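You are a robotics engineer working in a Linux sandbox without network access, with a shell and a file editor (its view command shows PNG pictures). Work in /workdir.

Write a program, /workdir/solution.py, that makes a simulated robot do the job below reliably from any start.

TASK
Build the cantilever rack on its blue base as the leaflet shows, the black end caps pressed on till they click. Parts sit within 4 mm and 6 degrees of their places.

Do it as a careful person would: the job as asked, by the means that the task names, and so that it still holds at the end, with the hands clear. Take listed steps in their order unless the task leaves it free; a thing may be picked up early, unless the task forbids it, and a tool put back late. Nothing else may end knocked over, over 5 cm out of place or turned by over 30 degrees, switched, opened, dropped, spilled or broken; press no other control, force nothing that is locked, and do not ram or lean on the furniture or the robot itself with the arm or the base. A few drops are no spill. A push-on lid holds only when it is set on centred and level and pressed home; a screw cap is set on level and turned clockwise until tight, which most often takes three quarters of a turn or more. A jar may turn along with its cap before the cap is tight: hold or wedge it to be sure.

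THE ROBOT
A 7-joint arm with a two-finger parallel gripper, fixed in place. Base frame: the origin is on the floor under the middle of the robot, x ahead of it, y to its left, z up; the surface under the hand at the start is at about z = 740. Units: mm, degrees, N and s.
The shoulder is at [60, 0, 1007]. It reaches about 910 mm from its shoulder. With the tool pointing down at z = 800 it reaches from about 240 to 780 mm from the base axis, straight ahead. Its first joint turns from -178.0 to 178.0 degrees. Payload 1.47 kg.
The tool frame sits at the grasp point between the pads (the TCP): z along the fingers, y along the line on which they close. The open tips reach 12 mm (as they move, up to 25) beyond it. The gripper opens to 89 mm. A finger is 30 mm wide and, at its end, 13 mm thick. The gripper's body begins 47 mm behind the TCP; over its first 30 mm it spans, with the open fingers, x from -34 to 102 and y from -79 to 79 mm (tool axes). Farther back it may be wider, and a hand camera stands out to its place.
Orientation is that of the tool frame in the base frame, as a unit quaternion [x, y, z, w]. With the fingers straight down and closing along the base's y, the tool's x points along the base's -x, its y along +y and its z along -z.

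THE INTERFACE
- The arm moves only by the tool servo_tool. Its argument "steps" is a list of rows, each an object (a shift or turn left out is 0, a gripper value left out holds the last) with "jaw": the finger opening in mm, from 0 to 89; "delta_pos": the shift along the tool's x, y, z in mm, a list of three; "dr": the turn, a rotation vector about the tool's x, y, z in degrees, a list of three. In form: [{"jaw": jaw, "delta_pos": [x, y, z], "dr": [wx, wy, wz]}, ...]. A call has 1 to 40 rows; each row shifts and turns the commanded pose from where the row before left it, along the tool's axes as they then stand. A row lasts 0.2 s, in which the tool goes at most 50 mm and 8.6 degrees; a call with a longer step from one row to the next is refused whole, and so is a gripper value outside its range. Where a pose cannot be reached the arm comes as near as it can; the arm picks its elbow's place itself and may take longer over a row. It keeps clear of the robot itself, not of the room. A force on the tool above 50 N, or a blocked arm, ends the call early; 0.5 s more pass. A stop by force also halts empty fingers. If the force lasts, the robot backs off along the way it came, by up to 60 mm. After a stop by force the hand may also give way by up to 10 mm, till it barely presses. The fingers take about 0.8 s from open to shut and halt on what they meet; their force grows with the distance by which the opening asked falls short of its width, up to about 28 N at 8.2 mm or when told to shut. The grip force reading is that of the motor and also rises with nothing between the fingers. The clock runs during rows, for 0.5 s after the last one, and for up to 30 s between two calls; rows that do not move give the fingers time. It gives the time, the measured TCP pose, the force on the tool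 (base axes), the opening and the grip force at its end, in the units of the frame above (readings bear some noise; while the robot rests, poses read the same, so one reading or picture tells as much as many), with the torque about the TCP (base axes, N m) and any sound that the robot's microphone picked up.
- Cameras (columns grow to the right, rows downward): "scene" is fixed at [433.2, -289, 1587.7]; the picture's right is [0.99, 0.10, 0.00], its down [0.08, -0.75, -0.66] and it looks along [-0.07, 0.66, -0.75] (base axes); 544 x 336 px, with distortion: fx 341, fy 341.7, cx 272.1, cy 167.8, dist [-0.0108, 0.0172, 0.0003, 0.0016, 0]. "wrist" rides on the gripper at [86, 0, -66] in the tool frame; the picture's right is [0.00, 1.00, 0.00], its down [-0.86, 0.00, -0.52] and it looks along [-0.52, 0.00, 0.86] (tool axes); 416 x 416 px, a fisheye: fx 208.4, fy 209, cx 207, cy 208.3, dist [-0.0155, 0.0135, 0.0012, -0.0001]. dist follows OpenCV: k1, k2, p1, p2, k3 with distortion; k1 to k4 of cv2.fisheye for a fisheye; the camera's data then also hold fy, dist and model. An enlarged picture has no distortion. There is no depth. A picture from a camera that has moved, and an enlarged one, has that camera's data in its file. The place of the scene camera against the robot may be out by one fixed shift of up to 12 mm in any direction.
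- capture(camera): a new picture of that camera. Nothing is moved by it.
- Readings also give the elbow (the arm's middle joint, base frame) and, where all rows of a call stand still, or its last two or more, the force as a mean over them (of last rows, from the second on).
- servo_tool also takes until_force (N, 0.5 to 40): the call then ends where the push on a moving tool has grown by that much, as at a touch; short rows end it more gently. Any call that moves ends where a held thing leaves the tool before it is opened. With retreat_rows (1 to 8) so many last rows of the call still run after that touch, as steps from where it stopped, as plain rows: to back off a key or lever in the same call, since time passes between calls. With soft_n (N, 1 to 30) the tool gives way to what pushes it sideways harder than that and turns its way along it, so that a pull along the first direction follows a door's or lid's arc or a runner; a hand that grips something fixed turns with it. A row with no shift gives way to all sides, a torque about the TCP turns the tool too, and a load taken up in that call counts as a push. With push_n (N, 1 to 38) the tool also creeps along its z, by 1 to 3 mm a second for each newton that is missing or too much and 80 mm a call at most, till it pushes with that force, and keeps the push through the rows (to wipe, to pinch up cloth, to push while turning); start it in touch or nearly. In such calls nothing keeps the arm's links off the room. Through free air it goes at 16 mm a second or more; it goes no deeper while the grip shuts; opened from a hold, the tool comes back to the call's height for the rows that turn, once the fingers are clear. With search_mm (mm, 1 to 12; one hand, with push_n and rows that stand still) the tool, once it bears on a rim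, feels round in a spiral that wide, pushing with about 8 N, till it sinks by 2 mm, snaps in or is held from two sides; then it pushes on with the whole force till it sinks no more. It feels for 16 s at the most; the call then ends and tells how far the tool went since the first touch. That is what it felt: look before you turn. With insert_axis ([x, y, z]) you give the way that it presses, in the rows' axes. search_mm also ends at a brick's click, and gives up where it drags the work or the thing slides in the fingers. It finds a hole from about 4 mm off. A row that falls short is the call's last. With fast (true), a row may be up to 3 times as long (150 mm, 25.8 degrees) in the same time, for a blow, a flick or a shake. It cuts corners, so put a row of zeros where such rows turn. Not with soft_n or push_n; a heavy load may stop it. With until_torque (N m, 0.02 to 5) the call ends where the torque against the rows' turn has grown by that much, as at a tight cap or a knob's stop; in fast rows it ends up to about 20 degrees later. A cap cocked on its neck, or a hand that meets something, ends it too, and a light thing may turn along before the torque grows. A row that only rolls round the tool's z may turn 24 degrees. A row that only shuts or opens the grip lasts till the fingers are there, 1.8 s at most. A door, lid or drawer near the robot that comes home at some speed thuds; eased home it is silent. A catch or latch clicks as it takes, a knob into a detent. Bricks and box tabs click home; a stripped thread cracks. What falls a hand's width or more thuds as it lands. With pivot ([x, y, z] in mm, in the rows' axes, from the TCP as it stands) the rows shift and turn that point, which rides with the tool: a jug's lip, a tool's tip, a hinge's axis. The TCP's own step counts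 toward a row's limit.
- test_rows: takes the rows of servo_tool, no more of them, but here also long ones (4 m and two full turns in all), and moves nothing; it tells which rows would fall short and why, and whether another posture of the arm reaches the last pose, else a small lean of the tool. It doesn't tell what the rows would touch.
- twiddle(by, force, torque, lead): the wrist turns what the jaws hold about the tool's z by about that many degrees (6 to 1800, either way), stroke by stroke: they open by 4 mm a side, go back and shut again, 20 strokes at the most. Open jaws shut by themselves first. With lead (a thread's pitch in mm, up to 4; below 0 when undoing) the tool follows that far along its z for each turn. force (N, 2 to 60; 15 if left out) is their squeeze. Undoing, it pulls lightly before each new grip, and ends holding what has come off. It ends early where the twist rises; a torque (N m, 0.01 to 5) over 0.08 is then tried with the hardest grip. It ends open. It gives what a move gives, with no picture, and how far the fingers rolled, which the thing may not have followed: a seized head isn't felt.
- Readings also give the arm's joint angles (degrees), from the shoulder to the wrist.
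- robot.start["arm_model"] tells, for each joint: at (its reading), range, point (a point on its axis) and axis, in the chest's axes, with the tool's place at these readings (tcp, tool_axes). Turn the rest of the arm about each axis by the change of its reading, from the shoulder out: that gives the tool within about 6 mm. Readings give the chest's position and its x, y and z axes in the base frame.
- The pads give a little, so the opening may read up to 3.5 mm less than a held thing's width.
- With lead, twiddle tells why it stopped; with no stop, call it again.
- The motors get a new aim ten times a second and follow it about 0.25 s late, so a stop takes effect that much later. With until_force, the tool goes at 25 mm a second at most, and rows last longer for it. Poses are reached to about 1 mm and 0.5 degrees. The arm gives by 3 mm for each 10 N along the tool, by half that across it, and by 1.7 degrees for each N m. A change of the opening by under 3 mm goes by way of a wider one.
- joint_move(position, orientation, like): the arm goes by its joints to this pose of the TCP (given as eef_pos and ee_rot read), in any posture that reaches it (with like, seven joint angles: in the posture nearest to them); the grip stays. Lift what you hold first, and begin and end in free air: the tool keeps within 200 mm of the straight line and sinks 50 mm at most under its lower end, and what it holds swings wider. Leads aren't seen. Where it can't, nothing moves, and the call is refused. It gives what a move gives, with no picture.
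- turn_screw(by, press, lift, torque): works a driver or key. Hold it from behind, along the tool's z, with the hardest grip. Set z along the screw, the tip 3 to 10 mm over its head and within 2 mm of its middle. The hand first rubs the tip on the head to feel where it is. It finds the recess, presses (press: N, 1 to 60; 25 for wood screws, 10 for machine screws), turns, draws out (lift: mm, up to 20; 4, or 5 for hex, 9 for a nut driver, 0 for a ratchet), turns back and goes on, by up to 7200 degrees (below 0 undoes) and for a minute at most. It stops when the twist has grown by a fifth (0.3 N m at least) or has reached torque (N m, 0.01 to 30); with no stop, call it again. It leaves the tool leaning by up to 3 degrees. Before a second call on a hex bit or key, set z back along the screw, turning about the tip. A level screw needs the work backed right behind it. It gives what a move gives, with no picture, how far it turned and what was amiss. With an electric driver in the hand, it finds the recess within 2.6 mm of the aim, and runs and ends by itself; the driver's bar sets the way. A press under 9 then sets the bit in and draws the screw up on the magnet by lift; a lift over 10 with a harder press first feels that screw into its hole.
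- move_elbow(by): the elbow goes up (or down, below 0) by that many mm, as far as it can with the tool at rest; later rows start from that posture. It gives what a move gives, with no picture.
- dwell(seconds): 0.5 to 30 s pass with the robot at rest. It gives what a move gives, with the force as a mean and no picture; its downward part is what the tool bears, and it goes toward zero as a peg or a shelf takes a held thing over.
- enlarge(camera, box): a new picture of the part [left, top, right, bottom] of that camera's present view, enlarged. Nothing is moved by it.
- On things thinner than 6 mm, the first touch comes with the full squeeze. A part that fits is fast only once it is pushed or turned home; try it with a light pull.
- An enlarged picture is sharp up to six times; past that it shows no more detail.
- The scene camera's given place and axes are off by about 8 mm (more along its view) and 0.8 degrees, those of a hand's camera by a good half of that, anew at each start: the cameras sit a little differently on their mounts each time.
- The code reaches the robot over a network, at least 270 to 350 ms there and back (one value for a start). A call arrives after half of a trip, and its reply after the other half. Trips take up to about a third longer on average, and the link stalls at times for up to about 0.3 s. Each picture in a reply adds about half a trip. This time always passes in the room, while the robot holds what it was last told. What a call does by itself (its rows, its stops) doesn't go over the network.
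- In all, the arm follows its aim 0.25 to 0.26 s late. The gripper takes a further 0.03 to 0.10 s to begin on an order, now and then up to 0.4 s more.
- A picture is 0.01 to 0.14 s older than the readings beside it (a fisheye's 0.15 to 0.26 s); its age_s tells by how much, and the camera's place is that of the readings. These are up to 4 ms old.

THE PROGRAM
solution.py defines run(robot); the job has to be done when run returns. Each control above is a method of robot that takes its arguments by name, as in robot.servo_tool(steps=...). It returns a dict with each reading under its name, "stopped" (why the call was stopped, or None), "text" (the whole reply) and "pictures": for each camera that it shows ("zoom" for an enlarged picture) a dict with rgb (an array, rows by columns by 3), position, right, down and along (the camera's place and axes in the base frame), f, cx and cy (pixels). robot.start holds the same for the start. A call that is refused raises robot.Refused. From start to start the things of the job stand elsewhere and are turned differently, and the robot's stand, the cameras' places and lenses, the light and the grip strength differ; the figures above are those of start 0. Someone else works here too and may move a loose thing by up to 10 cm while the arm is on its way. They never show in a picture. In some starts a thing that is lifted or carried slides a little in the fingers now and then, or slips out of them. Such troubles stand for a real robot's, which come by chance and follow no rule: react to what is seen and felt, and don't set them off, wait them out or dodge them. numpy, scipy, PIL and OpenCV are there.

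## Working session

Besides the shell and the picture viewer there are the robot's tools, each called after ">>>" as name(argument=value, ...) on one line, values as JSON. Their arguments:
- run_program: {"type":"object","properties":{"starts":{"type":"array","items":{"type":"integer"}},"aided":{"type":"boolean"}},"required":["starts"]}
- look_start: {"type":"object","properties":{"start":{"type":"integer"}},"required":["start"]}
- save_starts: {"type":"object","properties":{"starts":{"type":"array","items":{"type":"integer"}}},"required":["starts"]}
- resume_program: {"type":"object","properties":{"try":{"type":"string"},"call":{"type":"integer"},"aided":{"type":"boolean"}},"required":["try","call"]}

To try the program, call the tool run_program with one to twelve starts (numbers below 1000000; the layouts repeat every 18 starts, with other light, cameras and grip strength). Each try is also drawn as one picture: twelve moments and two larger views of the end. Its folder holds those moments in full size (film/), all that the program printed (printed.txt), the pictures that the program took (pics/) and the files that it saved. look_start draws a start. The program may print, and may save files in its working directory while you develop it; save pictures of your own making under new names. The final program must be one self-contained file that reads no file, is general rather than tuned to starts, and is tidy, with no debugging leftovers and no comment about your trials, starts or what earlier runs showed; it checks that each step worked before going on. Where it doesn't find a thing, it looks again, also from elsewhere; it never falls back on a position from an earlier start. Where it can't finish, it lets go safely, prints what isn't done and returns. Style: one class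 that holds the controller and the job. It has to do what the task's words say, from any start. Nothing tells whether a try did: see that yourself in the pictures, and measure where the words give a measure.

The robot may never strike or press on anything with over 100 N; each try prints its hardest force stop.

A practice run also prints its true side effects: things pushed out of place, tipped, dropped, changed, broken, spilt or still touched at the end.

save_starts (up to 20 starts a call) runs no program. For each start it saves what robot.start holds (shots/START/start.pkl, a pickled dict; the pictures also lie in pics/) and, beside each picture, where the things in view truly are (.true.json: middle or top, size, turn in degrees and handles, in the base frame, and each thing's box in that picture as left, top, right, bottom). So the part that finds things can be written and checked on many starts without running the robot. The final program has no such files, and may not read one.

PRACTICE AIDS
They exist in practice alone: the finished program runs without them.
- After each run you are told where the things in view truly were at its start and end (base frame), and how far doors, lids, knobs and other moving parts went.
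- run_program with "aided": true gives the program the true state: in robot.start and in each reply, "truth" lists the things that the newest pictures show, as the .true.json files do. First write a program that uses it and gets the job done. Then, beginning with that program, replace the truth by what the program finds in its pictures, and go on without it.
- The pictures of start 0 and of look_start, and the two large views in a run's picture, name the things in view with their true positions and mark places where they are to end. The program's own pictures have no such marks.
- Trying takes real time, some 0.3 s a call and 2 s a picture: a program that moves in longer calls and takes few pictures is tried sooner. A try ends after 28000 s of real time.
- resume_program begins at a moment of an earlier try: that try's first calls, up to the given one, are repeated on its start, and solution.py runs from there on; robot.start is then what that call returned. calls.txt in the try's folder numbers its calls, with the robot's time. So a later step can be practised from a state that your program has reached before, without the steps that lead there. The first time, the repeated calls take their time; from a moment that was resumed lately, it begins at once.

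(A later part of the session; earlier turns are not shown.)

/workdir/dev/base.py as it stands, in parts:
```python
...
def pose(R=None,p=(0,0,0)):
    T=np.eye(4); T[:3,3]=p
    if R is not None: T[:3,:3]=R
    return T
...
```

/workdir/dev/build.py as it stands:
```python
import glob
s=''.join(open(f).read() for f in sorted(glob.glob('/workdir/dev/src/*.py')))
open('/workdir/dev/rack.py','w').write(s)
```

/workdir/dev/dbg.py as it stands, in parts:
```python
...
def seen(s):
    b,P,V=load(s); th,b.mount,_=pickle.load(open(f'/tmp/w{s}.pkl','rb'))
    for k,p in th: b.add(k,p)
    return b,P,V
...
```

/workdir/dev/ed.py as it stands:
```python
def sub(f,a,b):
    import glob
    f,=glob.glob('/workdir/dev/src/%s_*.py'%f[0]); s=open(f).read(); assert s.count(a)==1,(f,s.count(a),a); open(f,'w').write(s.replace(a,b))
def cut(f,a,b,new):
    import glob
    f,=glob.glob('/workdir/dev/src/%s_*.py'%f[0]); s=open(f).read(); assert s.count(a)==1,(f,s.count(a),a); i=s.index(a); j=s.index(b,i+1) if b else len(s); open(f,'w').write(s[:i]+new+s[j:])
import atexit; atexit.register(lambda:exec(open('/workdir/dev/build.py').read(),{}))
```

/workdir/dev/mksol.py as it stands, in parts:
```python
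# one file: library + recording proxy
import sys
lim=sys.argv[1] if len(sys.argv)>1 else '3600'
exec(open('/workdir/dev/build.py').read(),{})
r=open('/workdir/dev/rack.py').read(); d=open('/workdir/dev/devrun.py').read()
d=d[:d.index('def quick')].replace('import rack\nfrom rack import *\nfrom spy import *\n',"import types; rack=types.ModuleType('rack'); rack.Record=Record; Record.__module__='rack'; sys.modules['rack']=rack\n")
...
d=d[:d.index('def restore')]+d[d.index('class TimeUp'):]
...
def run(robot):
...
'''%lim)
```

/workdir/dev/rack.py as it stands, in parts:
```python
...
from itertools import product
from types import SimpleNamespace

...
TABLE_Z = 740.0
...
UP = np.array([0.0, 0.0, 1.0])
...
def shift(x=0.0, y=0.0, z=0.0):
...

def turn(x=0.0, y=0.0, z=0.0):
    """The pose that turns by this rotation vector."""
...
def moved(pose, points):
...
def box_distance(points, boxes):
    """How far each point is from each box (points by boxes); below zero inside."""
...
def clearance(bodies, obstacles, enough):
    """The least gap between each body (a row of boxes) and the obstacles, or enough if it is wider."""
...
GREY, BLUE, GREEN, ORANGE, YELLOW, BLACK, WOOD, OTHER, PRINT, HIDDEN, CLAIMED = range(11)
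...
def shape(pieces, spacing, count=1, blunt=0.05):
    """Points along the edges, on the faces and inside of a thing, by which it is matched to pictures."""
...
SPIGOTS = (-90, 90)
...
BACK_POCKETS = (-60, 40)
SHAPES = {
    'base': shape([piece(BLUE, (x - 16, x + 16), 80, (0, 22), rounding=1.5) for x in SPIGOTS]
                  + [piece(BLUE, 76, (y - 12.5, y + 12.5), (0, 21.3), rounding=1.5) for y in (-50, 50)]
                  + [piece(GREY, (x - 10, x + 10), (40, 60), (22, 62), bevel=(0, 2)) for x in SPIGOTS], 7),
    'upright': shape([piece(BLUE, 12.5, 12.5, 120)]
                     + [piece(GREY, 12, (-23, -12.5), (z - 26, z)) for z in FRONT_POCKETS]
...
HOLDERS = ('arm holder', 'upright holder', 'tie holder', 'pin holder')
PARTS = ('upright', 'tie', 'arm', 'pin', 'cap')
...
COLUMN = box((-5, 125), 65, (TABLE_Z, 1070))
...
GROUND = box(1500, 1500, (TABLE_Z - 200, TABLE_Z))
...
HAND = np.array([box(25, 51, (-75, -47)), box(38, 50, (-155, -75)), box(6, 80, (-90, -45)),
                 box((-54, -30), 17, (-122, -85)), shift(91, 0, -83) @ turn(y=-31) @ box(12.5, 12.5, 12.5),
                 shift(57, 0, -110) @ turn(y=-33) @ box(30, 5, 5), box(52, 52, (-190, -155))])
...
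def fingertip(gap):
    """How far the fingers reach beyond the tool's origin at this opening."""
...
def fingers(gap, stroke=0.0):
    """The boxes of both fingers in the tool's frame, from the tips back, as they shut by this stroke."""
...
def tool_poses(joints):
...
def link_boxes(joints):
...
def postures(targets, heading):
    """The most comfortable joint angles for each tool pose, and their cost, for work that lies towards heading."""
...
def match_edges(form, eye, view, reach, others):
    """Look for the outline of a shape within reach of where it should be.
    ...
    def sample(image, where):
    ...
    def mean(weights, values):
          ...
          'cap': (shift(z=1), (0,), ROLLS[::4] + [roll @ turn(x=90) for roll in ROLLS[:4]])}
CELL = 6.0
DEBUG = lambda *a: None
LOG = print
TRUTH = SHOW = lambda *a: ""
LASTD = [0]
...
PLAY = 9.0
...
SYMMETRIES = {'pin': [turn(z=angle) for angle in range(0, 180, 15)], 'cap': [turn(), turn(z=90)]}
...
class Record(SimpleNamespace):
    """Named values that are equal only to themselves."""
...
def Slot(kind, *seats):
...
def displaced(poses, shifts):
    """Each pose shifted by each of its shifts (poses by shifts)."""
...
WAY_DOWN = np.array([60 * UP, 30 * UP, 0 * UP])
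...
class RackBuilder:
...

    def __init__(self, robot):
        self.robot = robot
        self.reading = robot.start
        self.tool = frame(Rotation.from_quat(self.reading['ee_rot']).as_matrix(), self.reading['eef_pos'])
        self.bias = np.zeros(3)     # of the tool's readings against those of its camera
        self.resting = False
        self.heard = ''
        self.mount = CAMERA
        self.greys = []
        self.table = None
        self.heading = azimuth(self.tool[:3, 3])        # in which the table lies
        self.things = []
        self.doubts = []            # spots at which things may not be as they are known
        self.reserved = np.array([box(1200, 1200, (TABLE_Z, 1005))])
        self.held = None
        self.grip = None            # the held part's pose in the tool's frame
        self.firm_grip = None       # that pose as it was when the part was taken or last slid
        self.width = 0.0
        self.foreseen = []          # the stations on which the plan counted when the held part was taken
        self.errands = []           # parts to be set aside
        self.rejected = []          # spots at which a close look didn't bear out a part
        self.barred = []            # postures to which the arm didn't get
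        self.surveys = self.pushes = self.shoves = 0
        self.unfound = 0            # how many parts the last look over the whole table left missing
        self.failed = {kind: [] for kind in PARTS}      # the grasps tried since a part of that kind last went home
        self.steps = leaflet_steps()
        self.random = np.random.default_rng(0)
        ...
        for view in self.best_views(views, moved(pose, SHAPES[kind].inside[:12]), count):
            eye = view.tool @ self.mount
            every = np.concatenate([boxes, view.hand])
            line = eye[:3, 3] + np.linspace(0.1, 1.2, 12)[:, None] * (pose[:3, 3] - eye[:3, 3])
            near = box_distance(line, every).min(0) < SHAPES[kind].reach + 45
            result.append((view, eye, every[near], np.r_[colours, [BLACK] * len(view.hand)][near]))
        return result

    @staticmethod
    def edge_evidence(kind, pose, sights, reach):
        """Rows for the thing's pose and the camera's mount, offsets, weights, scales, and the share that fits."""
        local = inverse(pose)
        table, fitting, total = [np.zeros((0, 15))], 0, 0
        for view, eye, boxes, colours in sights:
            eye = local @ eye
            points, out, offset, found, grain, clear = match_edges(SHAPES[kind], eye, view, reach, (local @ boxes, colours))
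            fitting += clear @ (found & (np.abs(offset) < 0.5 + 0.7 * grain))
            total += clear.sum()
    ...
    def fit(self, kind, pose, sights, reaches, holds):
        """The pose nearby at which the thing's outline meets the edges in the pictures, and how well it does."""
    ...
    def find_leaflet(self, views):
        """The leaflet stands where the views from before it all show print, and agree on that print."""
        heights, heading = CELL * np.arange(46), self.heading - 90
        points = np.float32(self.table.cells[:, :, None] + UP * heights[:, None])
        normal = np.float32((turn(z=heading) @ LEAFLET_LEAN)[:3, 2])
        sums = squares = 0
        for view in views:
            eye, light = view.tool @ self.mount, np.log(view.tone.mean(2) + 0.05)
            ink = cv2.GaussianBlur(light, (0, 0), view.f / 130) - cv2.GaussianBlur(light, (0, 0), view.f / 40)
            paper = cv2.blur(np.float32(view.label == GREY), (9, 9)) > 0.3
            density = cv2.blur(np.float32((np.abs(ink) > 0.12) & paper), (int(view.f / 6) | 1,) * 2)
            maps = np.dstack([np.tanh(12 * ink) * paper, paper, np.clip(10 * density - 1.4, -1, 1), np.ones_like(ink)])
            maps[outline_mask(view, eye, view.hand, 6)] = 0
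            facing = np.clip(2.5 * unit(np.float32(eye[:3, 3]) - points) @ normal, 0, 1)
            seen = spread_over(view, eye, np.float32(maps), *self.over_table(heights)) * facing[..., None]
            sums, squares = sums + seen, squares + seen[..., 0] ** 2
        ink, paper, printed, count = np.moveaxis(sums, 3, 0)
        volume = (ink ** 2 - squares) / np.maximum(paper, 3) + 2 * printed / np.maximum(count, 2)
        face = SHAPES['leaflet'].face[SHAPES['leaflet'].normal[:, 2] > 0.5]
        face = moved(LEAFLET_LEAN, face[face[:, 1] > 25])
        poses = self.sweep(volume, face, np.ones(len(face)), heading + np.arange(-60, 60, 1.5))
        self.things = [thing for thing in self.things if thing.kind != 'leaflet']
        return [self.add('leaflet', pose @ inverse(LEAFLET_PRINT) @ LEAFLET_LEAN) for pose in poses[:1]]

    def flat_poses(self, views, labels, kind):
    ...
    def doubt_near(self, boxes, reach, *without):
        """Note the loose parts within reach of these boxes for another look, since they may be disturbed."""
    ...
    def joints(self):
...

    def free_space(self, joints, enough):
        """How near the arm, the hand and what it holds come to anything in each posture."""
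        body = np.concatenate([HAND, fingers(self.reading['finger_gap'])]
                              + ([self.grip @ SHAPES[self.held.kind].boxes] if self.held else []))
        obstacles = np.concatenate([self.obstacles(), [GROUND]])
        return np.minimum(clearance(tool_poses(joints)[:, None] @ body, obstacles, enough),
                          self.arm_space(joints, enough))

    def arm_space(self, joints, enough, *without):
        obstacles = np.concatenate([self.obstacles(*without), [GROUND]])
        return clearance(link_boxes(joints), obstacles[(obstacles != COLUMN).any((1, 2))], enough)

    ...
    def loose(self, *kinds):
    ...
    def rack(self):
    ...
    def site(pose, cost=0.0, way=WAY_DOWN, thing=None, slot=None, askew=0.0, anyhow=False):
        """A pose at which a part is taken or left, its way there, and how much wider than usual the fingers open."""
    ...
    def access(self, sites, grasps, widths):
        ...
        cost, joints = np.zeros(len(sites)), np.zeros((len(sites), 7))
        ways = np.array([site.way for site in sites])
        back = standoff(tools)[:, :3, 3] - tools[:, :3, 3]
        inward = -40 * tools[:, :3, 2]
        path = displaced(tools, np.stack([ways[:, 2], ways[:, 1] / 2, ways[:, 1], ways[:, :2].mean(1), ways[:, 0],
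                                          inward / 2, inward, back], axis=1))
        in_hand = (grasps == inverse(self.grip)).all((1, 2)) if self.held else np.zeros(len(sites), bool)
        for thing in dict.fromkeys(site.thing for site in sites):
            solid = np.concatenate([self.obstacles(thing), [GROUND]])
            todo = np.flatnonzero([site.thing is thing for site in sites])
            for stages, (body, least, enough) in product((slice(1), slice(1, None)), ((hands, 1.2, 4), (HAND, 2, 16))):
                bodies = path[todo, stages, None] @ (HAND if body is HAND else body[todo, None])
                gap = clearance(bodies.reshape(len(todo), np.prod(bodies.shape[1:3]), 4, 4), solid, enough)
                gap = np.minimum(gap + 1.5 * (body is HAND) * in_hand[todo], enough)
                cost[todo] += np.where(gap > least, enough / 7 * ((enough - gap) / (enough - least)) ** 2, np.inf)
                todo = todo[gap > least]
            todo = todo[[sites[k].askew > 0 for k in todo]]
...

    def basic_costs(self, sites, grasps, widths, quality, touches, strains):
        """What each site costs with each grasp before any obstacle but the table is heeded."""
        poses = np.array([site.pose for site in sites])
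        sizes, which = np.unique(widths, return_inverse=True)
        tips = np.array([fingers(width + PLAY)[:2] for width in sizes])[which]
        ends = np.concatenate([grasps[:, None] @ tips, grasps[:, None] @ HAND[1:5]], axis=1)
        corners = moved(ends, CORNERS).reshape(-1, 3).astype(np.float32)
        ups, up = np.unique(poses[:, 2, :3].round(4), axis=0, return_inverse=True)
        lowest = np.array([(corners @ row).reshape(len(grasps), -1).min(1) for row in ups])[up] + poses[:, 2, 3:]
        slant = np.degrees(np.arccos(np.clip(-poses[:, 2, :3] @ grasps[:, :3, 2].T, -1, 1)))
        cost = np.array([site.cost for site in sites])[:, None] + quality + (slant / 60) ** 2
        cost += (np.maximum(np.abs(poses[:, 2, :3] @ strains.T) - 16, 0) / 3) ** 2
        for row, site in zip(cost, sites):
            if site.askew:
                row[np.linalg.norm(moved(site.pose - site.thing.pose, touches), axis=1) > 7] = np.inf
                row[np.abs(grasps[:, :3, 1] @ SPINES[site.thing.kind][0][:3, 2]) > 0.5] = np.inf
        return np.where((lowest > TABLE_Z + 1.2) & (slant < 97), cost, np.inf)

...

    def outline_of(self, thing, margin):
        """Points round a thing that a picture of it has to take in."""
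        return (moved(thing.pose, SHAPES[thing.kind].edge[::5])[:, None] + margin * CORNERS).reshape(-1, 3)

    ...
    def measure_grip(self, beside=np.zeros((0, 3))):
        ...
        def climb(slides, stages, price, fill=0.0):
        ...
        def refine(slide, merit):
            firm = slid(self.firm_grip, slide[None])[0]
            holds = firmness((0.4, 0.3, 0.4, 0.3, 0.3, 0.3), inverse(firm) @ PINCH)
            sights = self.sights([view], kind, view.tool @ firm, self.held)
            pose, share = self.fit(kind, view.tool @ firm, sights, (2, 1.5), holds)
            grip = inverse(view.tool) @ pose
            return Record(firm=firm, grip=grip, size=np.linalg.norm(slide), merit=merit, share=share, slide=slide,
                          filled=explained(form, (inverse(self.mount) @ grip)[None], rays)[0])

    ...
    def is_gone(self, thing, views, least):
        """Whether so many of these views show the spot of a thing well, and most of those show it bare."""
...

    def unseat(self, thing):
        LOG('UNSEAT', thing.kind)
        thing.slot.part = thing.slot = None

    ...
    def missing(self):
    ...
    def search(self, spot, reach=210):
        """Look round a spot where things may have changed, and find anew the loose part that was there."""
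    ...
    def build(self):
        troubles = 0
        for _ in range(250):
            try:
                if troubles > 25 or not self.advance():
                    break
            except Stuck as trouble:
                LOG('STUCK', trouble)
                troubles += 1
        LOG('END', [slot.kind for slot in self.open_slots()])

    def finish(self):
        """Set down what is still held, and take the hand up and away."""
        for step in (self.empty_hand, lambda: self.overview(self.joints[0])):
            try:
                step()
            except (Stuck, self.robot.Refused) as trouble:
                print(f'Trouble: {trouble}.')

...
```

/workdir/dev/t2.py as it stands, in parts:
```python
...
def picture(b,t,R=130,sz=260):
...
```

```bash
cd /workdir/dev; export OMP_NUM_THREADS=1 OPENBLAS_NUM_THREADS=1
cat > mkfinal.py <<'EOF'
# the tidy program: the library without its development hooks
import re,sys,ast
exec(open('/workdir/dev/build.py').read(),{})
s=open('/workdir/dev/rack.py').read()
s=re.sub(r"(?m)^ *(LOG|SHOW|DEBUG)\(.*\n","",s)
s=re.sub(r"(?m)^ *(DEBUG =|LOG =|TRUTH =|LASTD).*\n","",s)
def rep(a,b):
    global s
    assert s.count(a)==1,a; s=s.replace(a,b)
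rep(", slide=slide,",",")
rep("""            except (Stuck, self.robot.Refused) as trouble:
                troubles""","""            except (Stuck, self.robot.Refused):
                troubles""")
s=re.sub(r"\n{4,}","\n\n\n",s)
s=re.sub(r"\n+(    # -{20})",r"\n\n\1",s)
s=re.sub(r"\n+(# -{20})",r"\n\n\n\1",s)
assert not re.search(r"LOG|SHOW\b|DEBUG|TRUTH|LASTD|truth",s)
tree=ast.parse(s)
# unused names
names=[n.id for n in ast.walk(tree) if isinstance(n,ast.Name) and isinstance(n.ctx,ast.Load)]+[n.attr for n in ast.walk(tree) if isinstance(n,ast.Attribute) and isinstance(n.ctx,ast.Load)]
for n in ast.walk(tree):
    if isinstance(n,ast.FunctionDef):
        if n.name not in names and n.name!='__init__': print('unused def',n.name)
        loads={m.id for m in ast.walk(n) if isinstance(m,ast.Name) and isinstance(m.ctx,ast.Load)}
        for m in ast.walk(n):
            if isinstance(m,ast.Name) and isinstance(m.ctx,ast.Store) and m.id not in loads and m.id!='_': print('unused local',n.name,m.id)
            if isinstance(m,ast.arg) and m.arg not in loads: print('unused arg',n.name,m.arg)
    if isinstance(n,ast.Attribute) and isinstance(n.ctx,ast.Store) and n.attr not in names: print('unused attr',n.attr)
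    if isinstance(n,ast.Call) and getattr(n.func,'id','') in ('Record','SimpleNamespace'):
        for k in n.keywords:
            if k.arg not in names: print('unused field',k.arg)
for n in tree.body:
    if isinstance(n,ast.Assign):
        for m in ast.walk(n):
            if isinstance(m,ast.Name) and isinstance(m.ctx,ast.Store) and m.id not in names: print('unused const',m.id)
for k,l in enumerate(s.split('\n')):
    if len(l)>120: print(k+1,len(l),l)
open(sys.argv[1] if len(sys.argv)>1 else '/tmp/final.py','w').write(s); print(s.count('\n'),'lines')
EOF
cat > /tmp/e.py <<'EOF'
from ed import *
import glob
sub('k','''            except Stuck as trouble:
                LOG''','''            except (Stuck, self.robot.Refused) as trouble:
                LOG''')
f=glob.glob('/workdir/dev/src/e_*')[0]; s=open(f).read().replace('Slot(','empty_slot('); open(f,'w').write(s)
EOF
PYTHONPATH=. python3 /tmp/e.py; python3 mkfinal.py
```

```text
unused local sweep score
unused local sweep score
unused arg basic_costs self
unused arg outline_of self
unused arg unseat self
383 135     bluish = cv2.GaussianBlur(light[..., 2] - light[..., 1], (0, 0), 1.2) > np.interp(value, (0.45, 0.75, 0.85), (0.008, 0.012, 0.024))
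394 136     label[warm & (pure > 0.2) & (value > 0.9) & (hue < np.interp(smooth[..., 0], (150, 200, 230, 247), (0, 20.5, 24.5, 26.5)))] = ORANGE
596 121     return merit + 0.4 * mean(area * sample(maps[3], where), votes * np.where(votes < 0, np.minimum(2.5 * square, 1), 1))
740 128     steps += [[empty_slot('tie', *[(post, shift(-x, 20.5, z - 5.5)) for post, x in zip(posts, SPIGOTS)])] for z in BACK_POCKETS]
890 124             points, out, offset, found, grain, clear = match_edges(SHAPES[kind], eye, view, reach, (local @ boxes, colours))
895 124             weight = clear ** 2 * min(1, 25 / max(len(points), 1)) / ((0.4 * grain) ** 2 + (0.001 * seen[:, 2]) ** 2 + 0.02)
1028 130                 best = max([fit for fit in fits if fit.share > here.share + 0.15] + [here], key=lambda fit: fit.score * fit.sound)
1276 122         """Postures that lie scattered round two postures, above them and between them, and some with the arm drawn in."""
1483 125             slanted = [moved(turn(z=heading) @ turn(y=lean), WAY_DOWN) for heading in range(0, 360, 45) for lean in (25, 50)]
1485 125         sites = [self.site(pose @ same, price, way, thing) for way, price in ways for same in SYMMETRIES.get(kind, [turn()])]
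1506 127         return -box_distance(points.reshape(-1, 3) * (1, 1, 0) + TABLE_Z * UP, self.table.top[None]).reshape(points.shape[:-1])
1515 139                 + np.interp(distance[:, tall].min(1), (0, 120, 250), (0, 40, 60)) - 0.4 * np.maximum(np.abs(radius(points) - 460) - 70, 0))
1690 122         places = thing.pose[:3, 3] + SHAPES[thing.kind].reach * self.random.uniform(-1, 1, (len(turns), 1, 3)) * (1, 1, 0)
1693 121         good = good[clearance(tools[good, None] @ HAND, np.concatenate([self.obstacles(thing), [GROUND]]), 4) > 3][:5000]
1699 123         With each come the part's span between the fingers, the share of its length that they catch, and the room to spare.
1711 129         return tools, spans, caught[good], clearance(tools[:, None] @ jaws, np.concatenate([self.obstacles(thing), [GROUND]]), 3)
1724 131             parents = np.repeat(parents[np.isfinite(postures(parents, self.heading)[1])][:150], 20, axis=0) @ shift(z=fingertip(0))
1743 122                 return Record(site=sites[some[k]], grasp=grasps[k], width=widths[some[k]], joints=joints[k], cost=cost[k])
1767 133         return Record(tool=tools[good[k], 0], stroke=(28, 18)[self.shoves] * way, joints=joints[k]) if np.isfinite(cost[k]) else None
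1783 122             cost = 7 * (1 + turns[n, 2, 2]) + abs(way @ turns[n, :3, 0]) + abs(aside) / 6 + (height - foot) / 6 - gain / 8
1843 122         """The maps by which a picture of the held part is judged, and lines of sight to the patch that it makes there."""
1900 129             far = refine(*max((climb(starts, [((spread, 0, spread, 9), 1200, 1.8), ((4, 0, 4, 4), 60, 1.8)] + finish, 0.003, 0.6)
1996 125         self.doubt_near(np.concatenate([thing.pose @ SHAPES[thing.kind].boxes, tool @ fingers(move.width + PLAY)]), 3, thing)
2194 123                        if thing.slot or thing is self.held or thing.kind == 'leaflet' or not self.is_gone(thing, views, 2)]
2271 129             if kind in self.missing() and len(visited) < 5 and all(np.linalg.norm((spot - other)[:2]) > 70 for other in visited):
2343 128         gaps = {other: clearance((other.pose @ SHAPES[other.kind].boxes)[None], boxes, 300)[0] - 100 * (other.kind == 'upright')
2451 lines
```

```bash
cd /workdir/dev; export OMP_NUM_THREADS=1 OPENBLAS_NUM_THREADS=1
cat > /tmp/e.py <<'EOF'
from ed import *
sub('d','''    bluish = cv2.GaussianBlur(light[..., 2] - light[..., 1], (0, 0), 1.2) > np.interp(value, (0.45, 0.75, 0.85), (0.008, 0.012, 0.024))
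''','''    tinge = cv2.GaussianBlur(light[..., 2] - light[..., 1], (0, 0), 1.2)
    bluish = tinge > np.interp(value, (0.45, 0.75, 0.85), (0.008, 0.012, 0.024))
''')
sub('d','''    label[warm & (pure > 0.2) & (value > 0.9) & (hue < np.interp(smooth[..., 0], (150, 200, 230, 247), (0, 20.5, 24.5, 26.5)))] = ORANGE
''','''    glaring = hue < np.interp(smooth[..., 0], (150, 200, 230, 247), (0, 20.5, 24.5, 26.5))
    label[warm & (pure > 0.2) & (value > 0.9) & glaring] = ORANGE
''')
sub('d','''    return merit + 0.4 * mean(area * sample(maps[3], where), votes * np.where(votes < 0, np.minimum(2.5 * square, 1), 1))
''','''    votes = votes * np.where(votes < 0, np.minimum(2.5 * square, 1), 1)
    return merit + 0.4 * mean(area * sample(maps[3], where), votes)
''')
sub('e','''    steps += [[empty_slot('tie', *[(post, shift(-x, 20.5, z - 5.5)) for post, x in zip(posts, SPIGOTS)])] for z in BACK_POCKETS]
''','''    for z in BACK_POCKETS:
        steps += [[empty_slot('tie', *[(post, shift(-x, 20.5, z - 5.5)) for post, x in zip(posts, SPIGOTS)])]]
''')
sub('g','''            points, out, offset, found, grain, clear = match_edges(SHAPES[kind], eye, view, reach, (local @ boxes, colours))
''','''            others = local @ boxes, colours
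            points, out, offset, found, grain, clear = match_edges(SHAPES[kind], eye, view, reach, others)
''')
sub('g','''            weight = clear ** 2 * min(1, 25 / max(len(points), 1)) / ((0.4 * grain) ** 2 + (0.001 * seen[:, 2]) ** 2 + 0.02)
''','''            variance = (0.4 * grain) ** 2 + (0.001 * seen[:, 2]) ** 2 + 0.02
            weight = clear ** 2 * min(1, 25 / max(len(points), 1)) / variance
''')
sub('g','''                best = max([fit for fit in fits if fit.share > here.share + 0.15] + [here], key=lambda fit: fit.score * fit.sound)
''','''                fits = [fit for fit in fits if fit.share > here.share + 0.15]
                best = max(fits + [here], key=lambda fit: fit.score * fit.sound)
''')
sub('h','''"""Postures that lie scattered round two postures, above them and between them, and some with the arm drawn in."""''','''"""Postures scattered round two postures, above them and between them, and some with the arm drawn in."""''')
sub('i','''            slanted = [moved(turn(z=heading) @ turn(y=lean), WAY_DOWN) for heading in range(0, 360, 45) for lean in (25, 50)]
''','''            slanted = [moved(turn(z=heading) @ turn(y=lean), WAY_DOWN)
                       for heading in range(0, 360, 45) for lean in (25, 50)]
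''')
sub('i','''        sites = [self.site(pose @ same, price, way, thing) for way, price in ways for same in SYMMETRIES.get(kind, [turn()])]
''','''        sites = [self.site(pose @ same, price, way, thing)
                 for way, price in ways for same in SYMMETRIES.get(kind, [turn()])]
''')
sub('i','''        return -box_distance(points.reshape(-1, 3) * (1, 1, 0) + TABLE_Z * UP, self.table.top[None]).reshape(points.shape[:-1])
''','''        below = points.reshape(-1, 3) * (1, 1, 0) + TABLE_Z * UP
        return -box_distance(below, self.table.top[None]).reshape(points.shape[:-1])
''')
sub('i','''(0, 40, 60)) - 0.4 * np.maximum(''','''(0, 40, 60))
                - 0.4 * np.maximum(''')
sub('i','''        places = thing.pose[:3, 3] + SHAPES[thing.kind].reach * self.random.uniform(-1, 1, (len(turns), 1, 3)) * (1, 1, 0)
        tools = displaced(turns, places)[:, 0]
''','''        scatter = SHAPES[thing.kind].reach * self.random.uniform(-1, 1, (len(turns), 1, 3)) * (1, 1, 0)
        tools = displaced(turns, thing.pose[:3, 3] + scatter)[:, 0]
''')
sub('h','''    def free_space(self, joints, enough):''','''    def solids(self, *without):
        """The obstacles, and the table itself."""
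        return np.concatenate([self.obstacles(*without), [GROUND]])

    def free_space(self, joints, enough):''')
sub('h','''        obstacles = np.concatenate([self.obstacles(), [GROUND]])
        return np.minimum(clearance(tool_poses(joints)[:, None] @ body, obstacles, enough),''','''        return np.minimum(clearance(tool_poses(joints)[:, None] @ body, self.solids(), enough),''')
sub('h','''    def arm_space(self, joints, enough, *without):
        obstacles = np.concatenate([self.obstacles(*without), [GROUND]])
        return clearance(link_boxes(joints), obstacles[(obstacles != COLUMN).any((1, 2))], enough)''','''    def arm_space(self, joints, enough):
        solids = self.solids()
        return clearance(link_boxes(joints), solids[(solids != COLUMN).any((1, 2))], enough)''')
sub('i','''solid = np.concatenate([self.obstacles(thing), [GROUND]])''','''solid = self.solids(thing)''')
sub('i','''@ HAND, np.concatenate([self.obstacles(thing), [GROUND]]), 4)''','''@ HAND, self.solids(thing), 4)''')
sub('i','''@ jaws, np.concatenate([self.obstacles(thing), [GROUND]]), 3)''','''@ jaws, self.solids(thing), 3)''')
sub('i','''With each come the part's span between the fingers, the share of its length that they catch, and the room to spare.''','''With each come the part's span between the fingers, the share of its length they catch, and the spare room.''')
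sub('i','''            parents = np.repeat(parents[np.isfinite(postures(parents, self.heading)[1])][:150], 20, axis=0) @ shift(z=fingertip(0))
''','''            parents = parents[np.isfinite(postures(parents, self.heading)[1])]
            parents = np.repeat(parents[:150], 20, axis=0) @ shift(z=fingertip(0))
''')
sub('i','''                return Record(site=sites[some[k]], grasp=grasps[k], width=widths[some[k]], joints=joints[k], cost=cost[k])
''','''                return Record(site=sites[some[k]], grasp=grasps[k], width=widths[some[k]], joints=joints[k],
                              cost=cost[k])
''')
sub('i','''        return Record(tool=tools[good[k], 0], stroke=(28, 18)[self.shoves] * way, joints=joints[k]) if np.isfinite(cost[k]) else None
''','''        if np.isinf(cost[k]):
            return None
        return Record(tool=tools[good[k], 0], stroke=(28, 18)[self.shoves] * way, joints=joints[k])
''')
sub('i','''            cost = 7 * (1 + turns[n, 2, 2]) + abs(way @ turns[n, :3, 0]) + abs(aside) / 6 + (height - foot) / 6 - gain / 8
''','''            cost = 7 * (1 + turns[n, 2, 2]) + abs(way @ turns[n, :3, 0]) + (abs(aside) + height - foot) / 6 - gain / 8
''')
sub('j','''"""The maps by which a picture of the held part is judged, and lines of sight to the patch that it makes there."""''','''"""The maps by which a picture of the held part is judged, and lines of sight to its patch in that picture."""''')
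sub('j','''            far = refine(*max((climb(starts, [((spread, 0, spread, 9), 1200, 1.8), ((4, 0, 4, 4), 60, 1.8)] + finish, 0.003, 0.6)
                               for spread in (12, 22)), key=lambda trial: trial[1]))
''','''            trials = [climb(starts, [((spread, 0, spread, 9), 1200, 1.8), ((4, 0, 4, 4), 60, 1.8)] + finish, 0.003, 0.6)
                      for spread in (12, 22)]
            far = refine(*max(trials, key=lambda trial: trial[1]))
''')
sub('j','''        self.doubt_near(np.concatenate([thing.pose @ SHAPES[thing.kind].boxes, tool @ fingers(move.width + PLAY)]), 3, thing)
''','''        self.doubt_near(np.r_[thing.pose @ SHAPES[thing.kind].boxes, tool @ fingers(move.width + PLAY)], 3, thing)
''')
sub('j','''    def outline_of(self, thing, margin):''','''    @staticmethod
    def outline_of(thing, margin):''')
sub('i','''    def basic_costs(self, sites,''','''    @staticmethod
    def basic_costs(sites,''')
sub('k','''    def unseat(self, thing):''','''    @staticmethod
    def unseat(thing):''')
sub('k','''        self.things = [thing for thing in self.things
                       if thing.slot or thing is self.held or thing.kind == 'leaflet' or not self.is_gone(thing, views, 2)]
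''','''        gone = [thing for thing in self.loose(*PARTS, *HOLDERS) if self.is_gone(thing, views, 2)]
        self.things = [thing for thing in self.things if thing not in gone]
''')
sub('k','''            if kind in self.missing() and len(visited) < 5 and all(np.linalg.norm((spot - other)[:2]) > 70 for other in visited):
''','''            fresh = all(np.linalg.norm((spot - other)[:2]) > 70 for other in visited)
            if fresh and kind in self.missing() and len(visited) < 5:
''')
sub('k','''        gaps = {other: clearance((other.pose @ SHAPES[other.kind].boxes)[None], boxes, 300)[0] - 100 * (other.kind == 'upright')
''','''        gaps = {other: clearance((other.pose @ SHAPES[other.kind].boxes)[None], boxes, 300)[0]
                - 100 * (other.kind == 'upright')
''')
sub('d','''CELL = 6.0
''','''CELL = 6.0      # the pitch of the grid over the table
''')
EOF
PYTHONPATH=. python3 /tmp/e.py; grep -n "arm_space(" src/*; python3 mkfinal.py; python3 t_plan.py 54 47; python3 mksol.py 3300
```

```text
src/h_move.py:54:                          self.arm_space(joints, enough))
src/h_move.py:56:    def arm_space(self, joints, enough):
src/i_plan.py:135:            reached &= (np.abs(there - joints[todo]).max(1, initial=0) < 50) & (self.arm_space(there, 15) > 12)
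unused local sweep score
unused local sweep score
2475 lines
L0 10s regrasps 1   
L11 18s regrasps 5   
```

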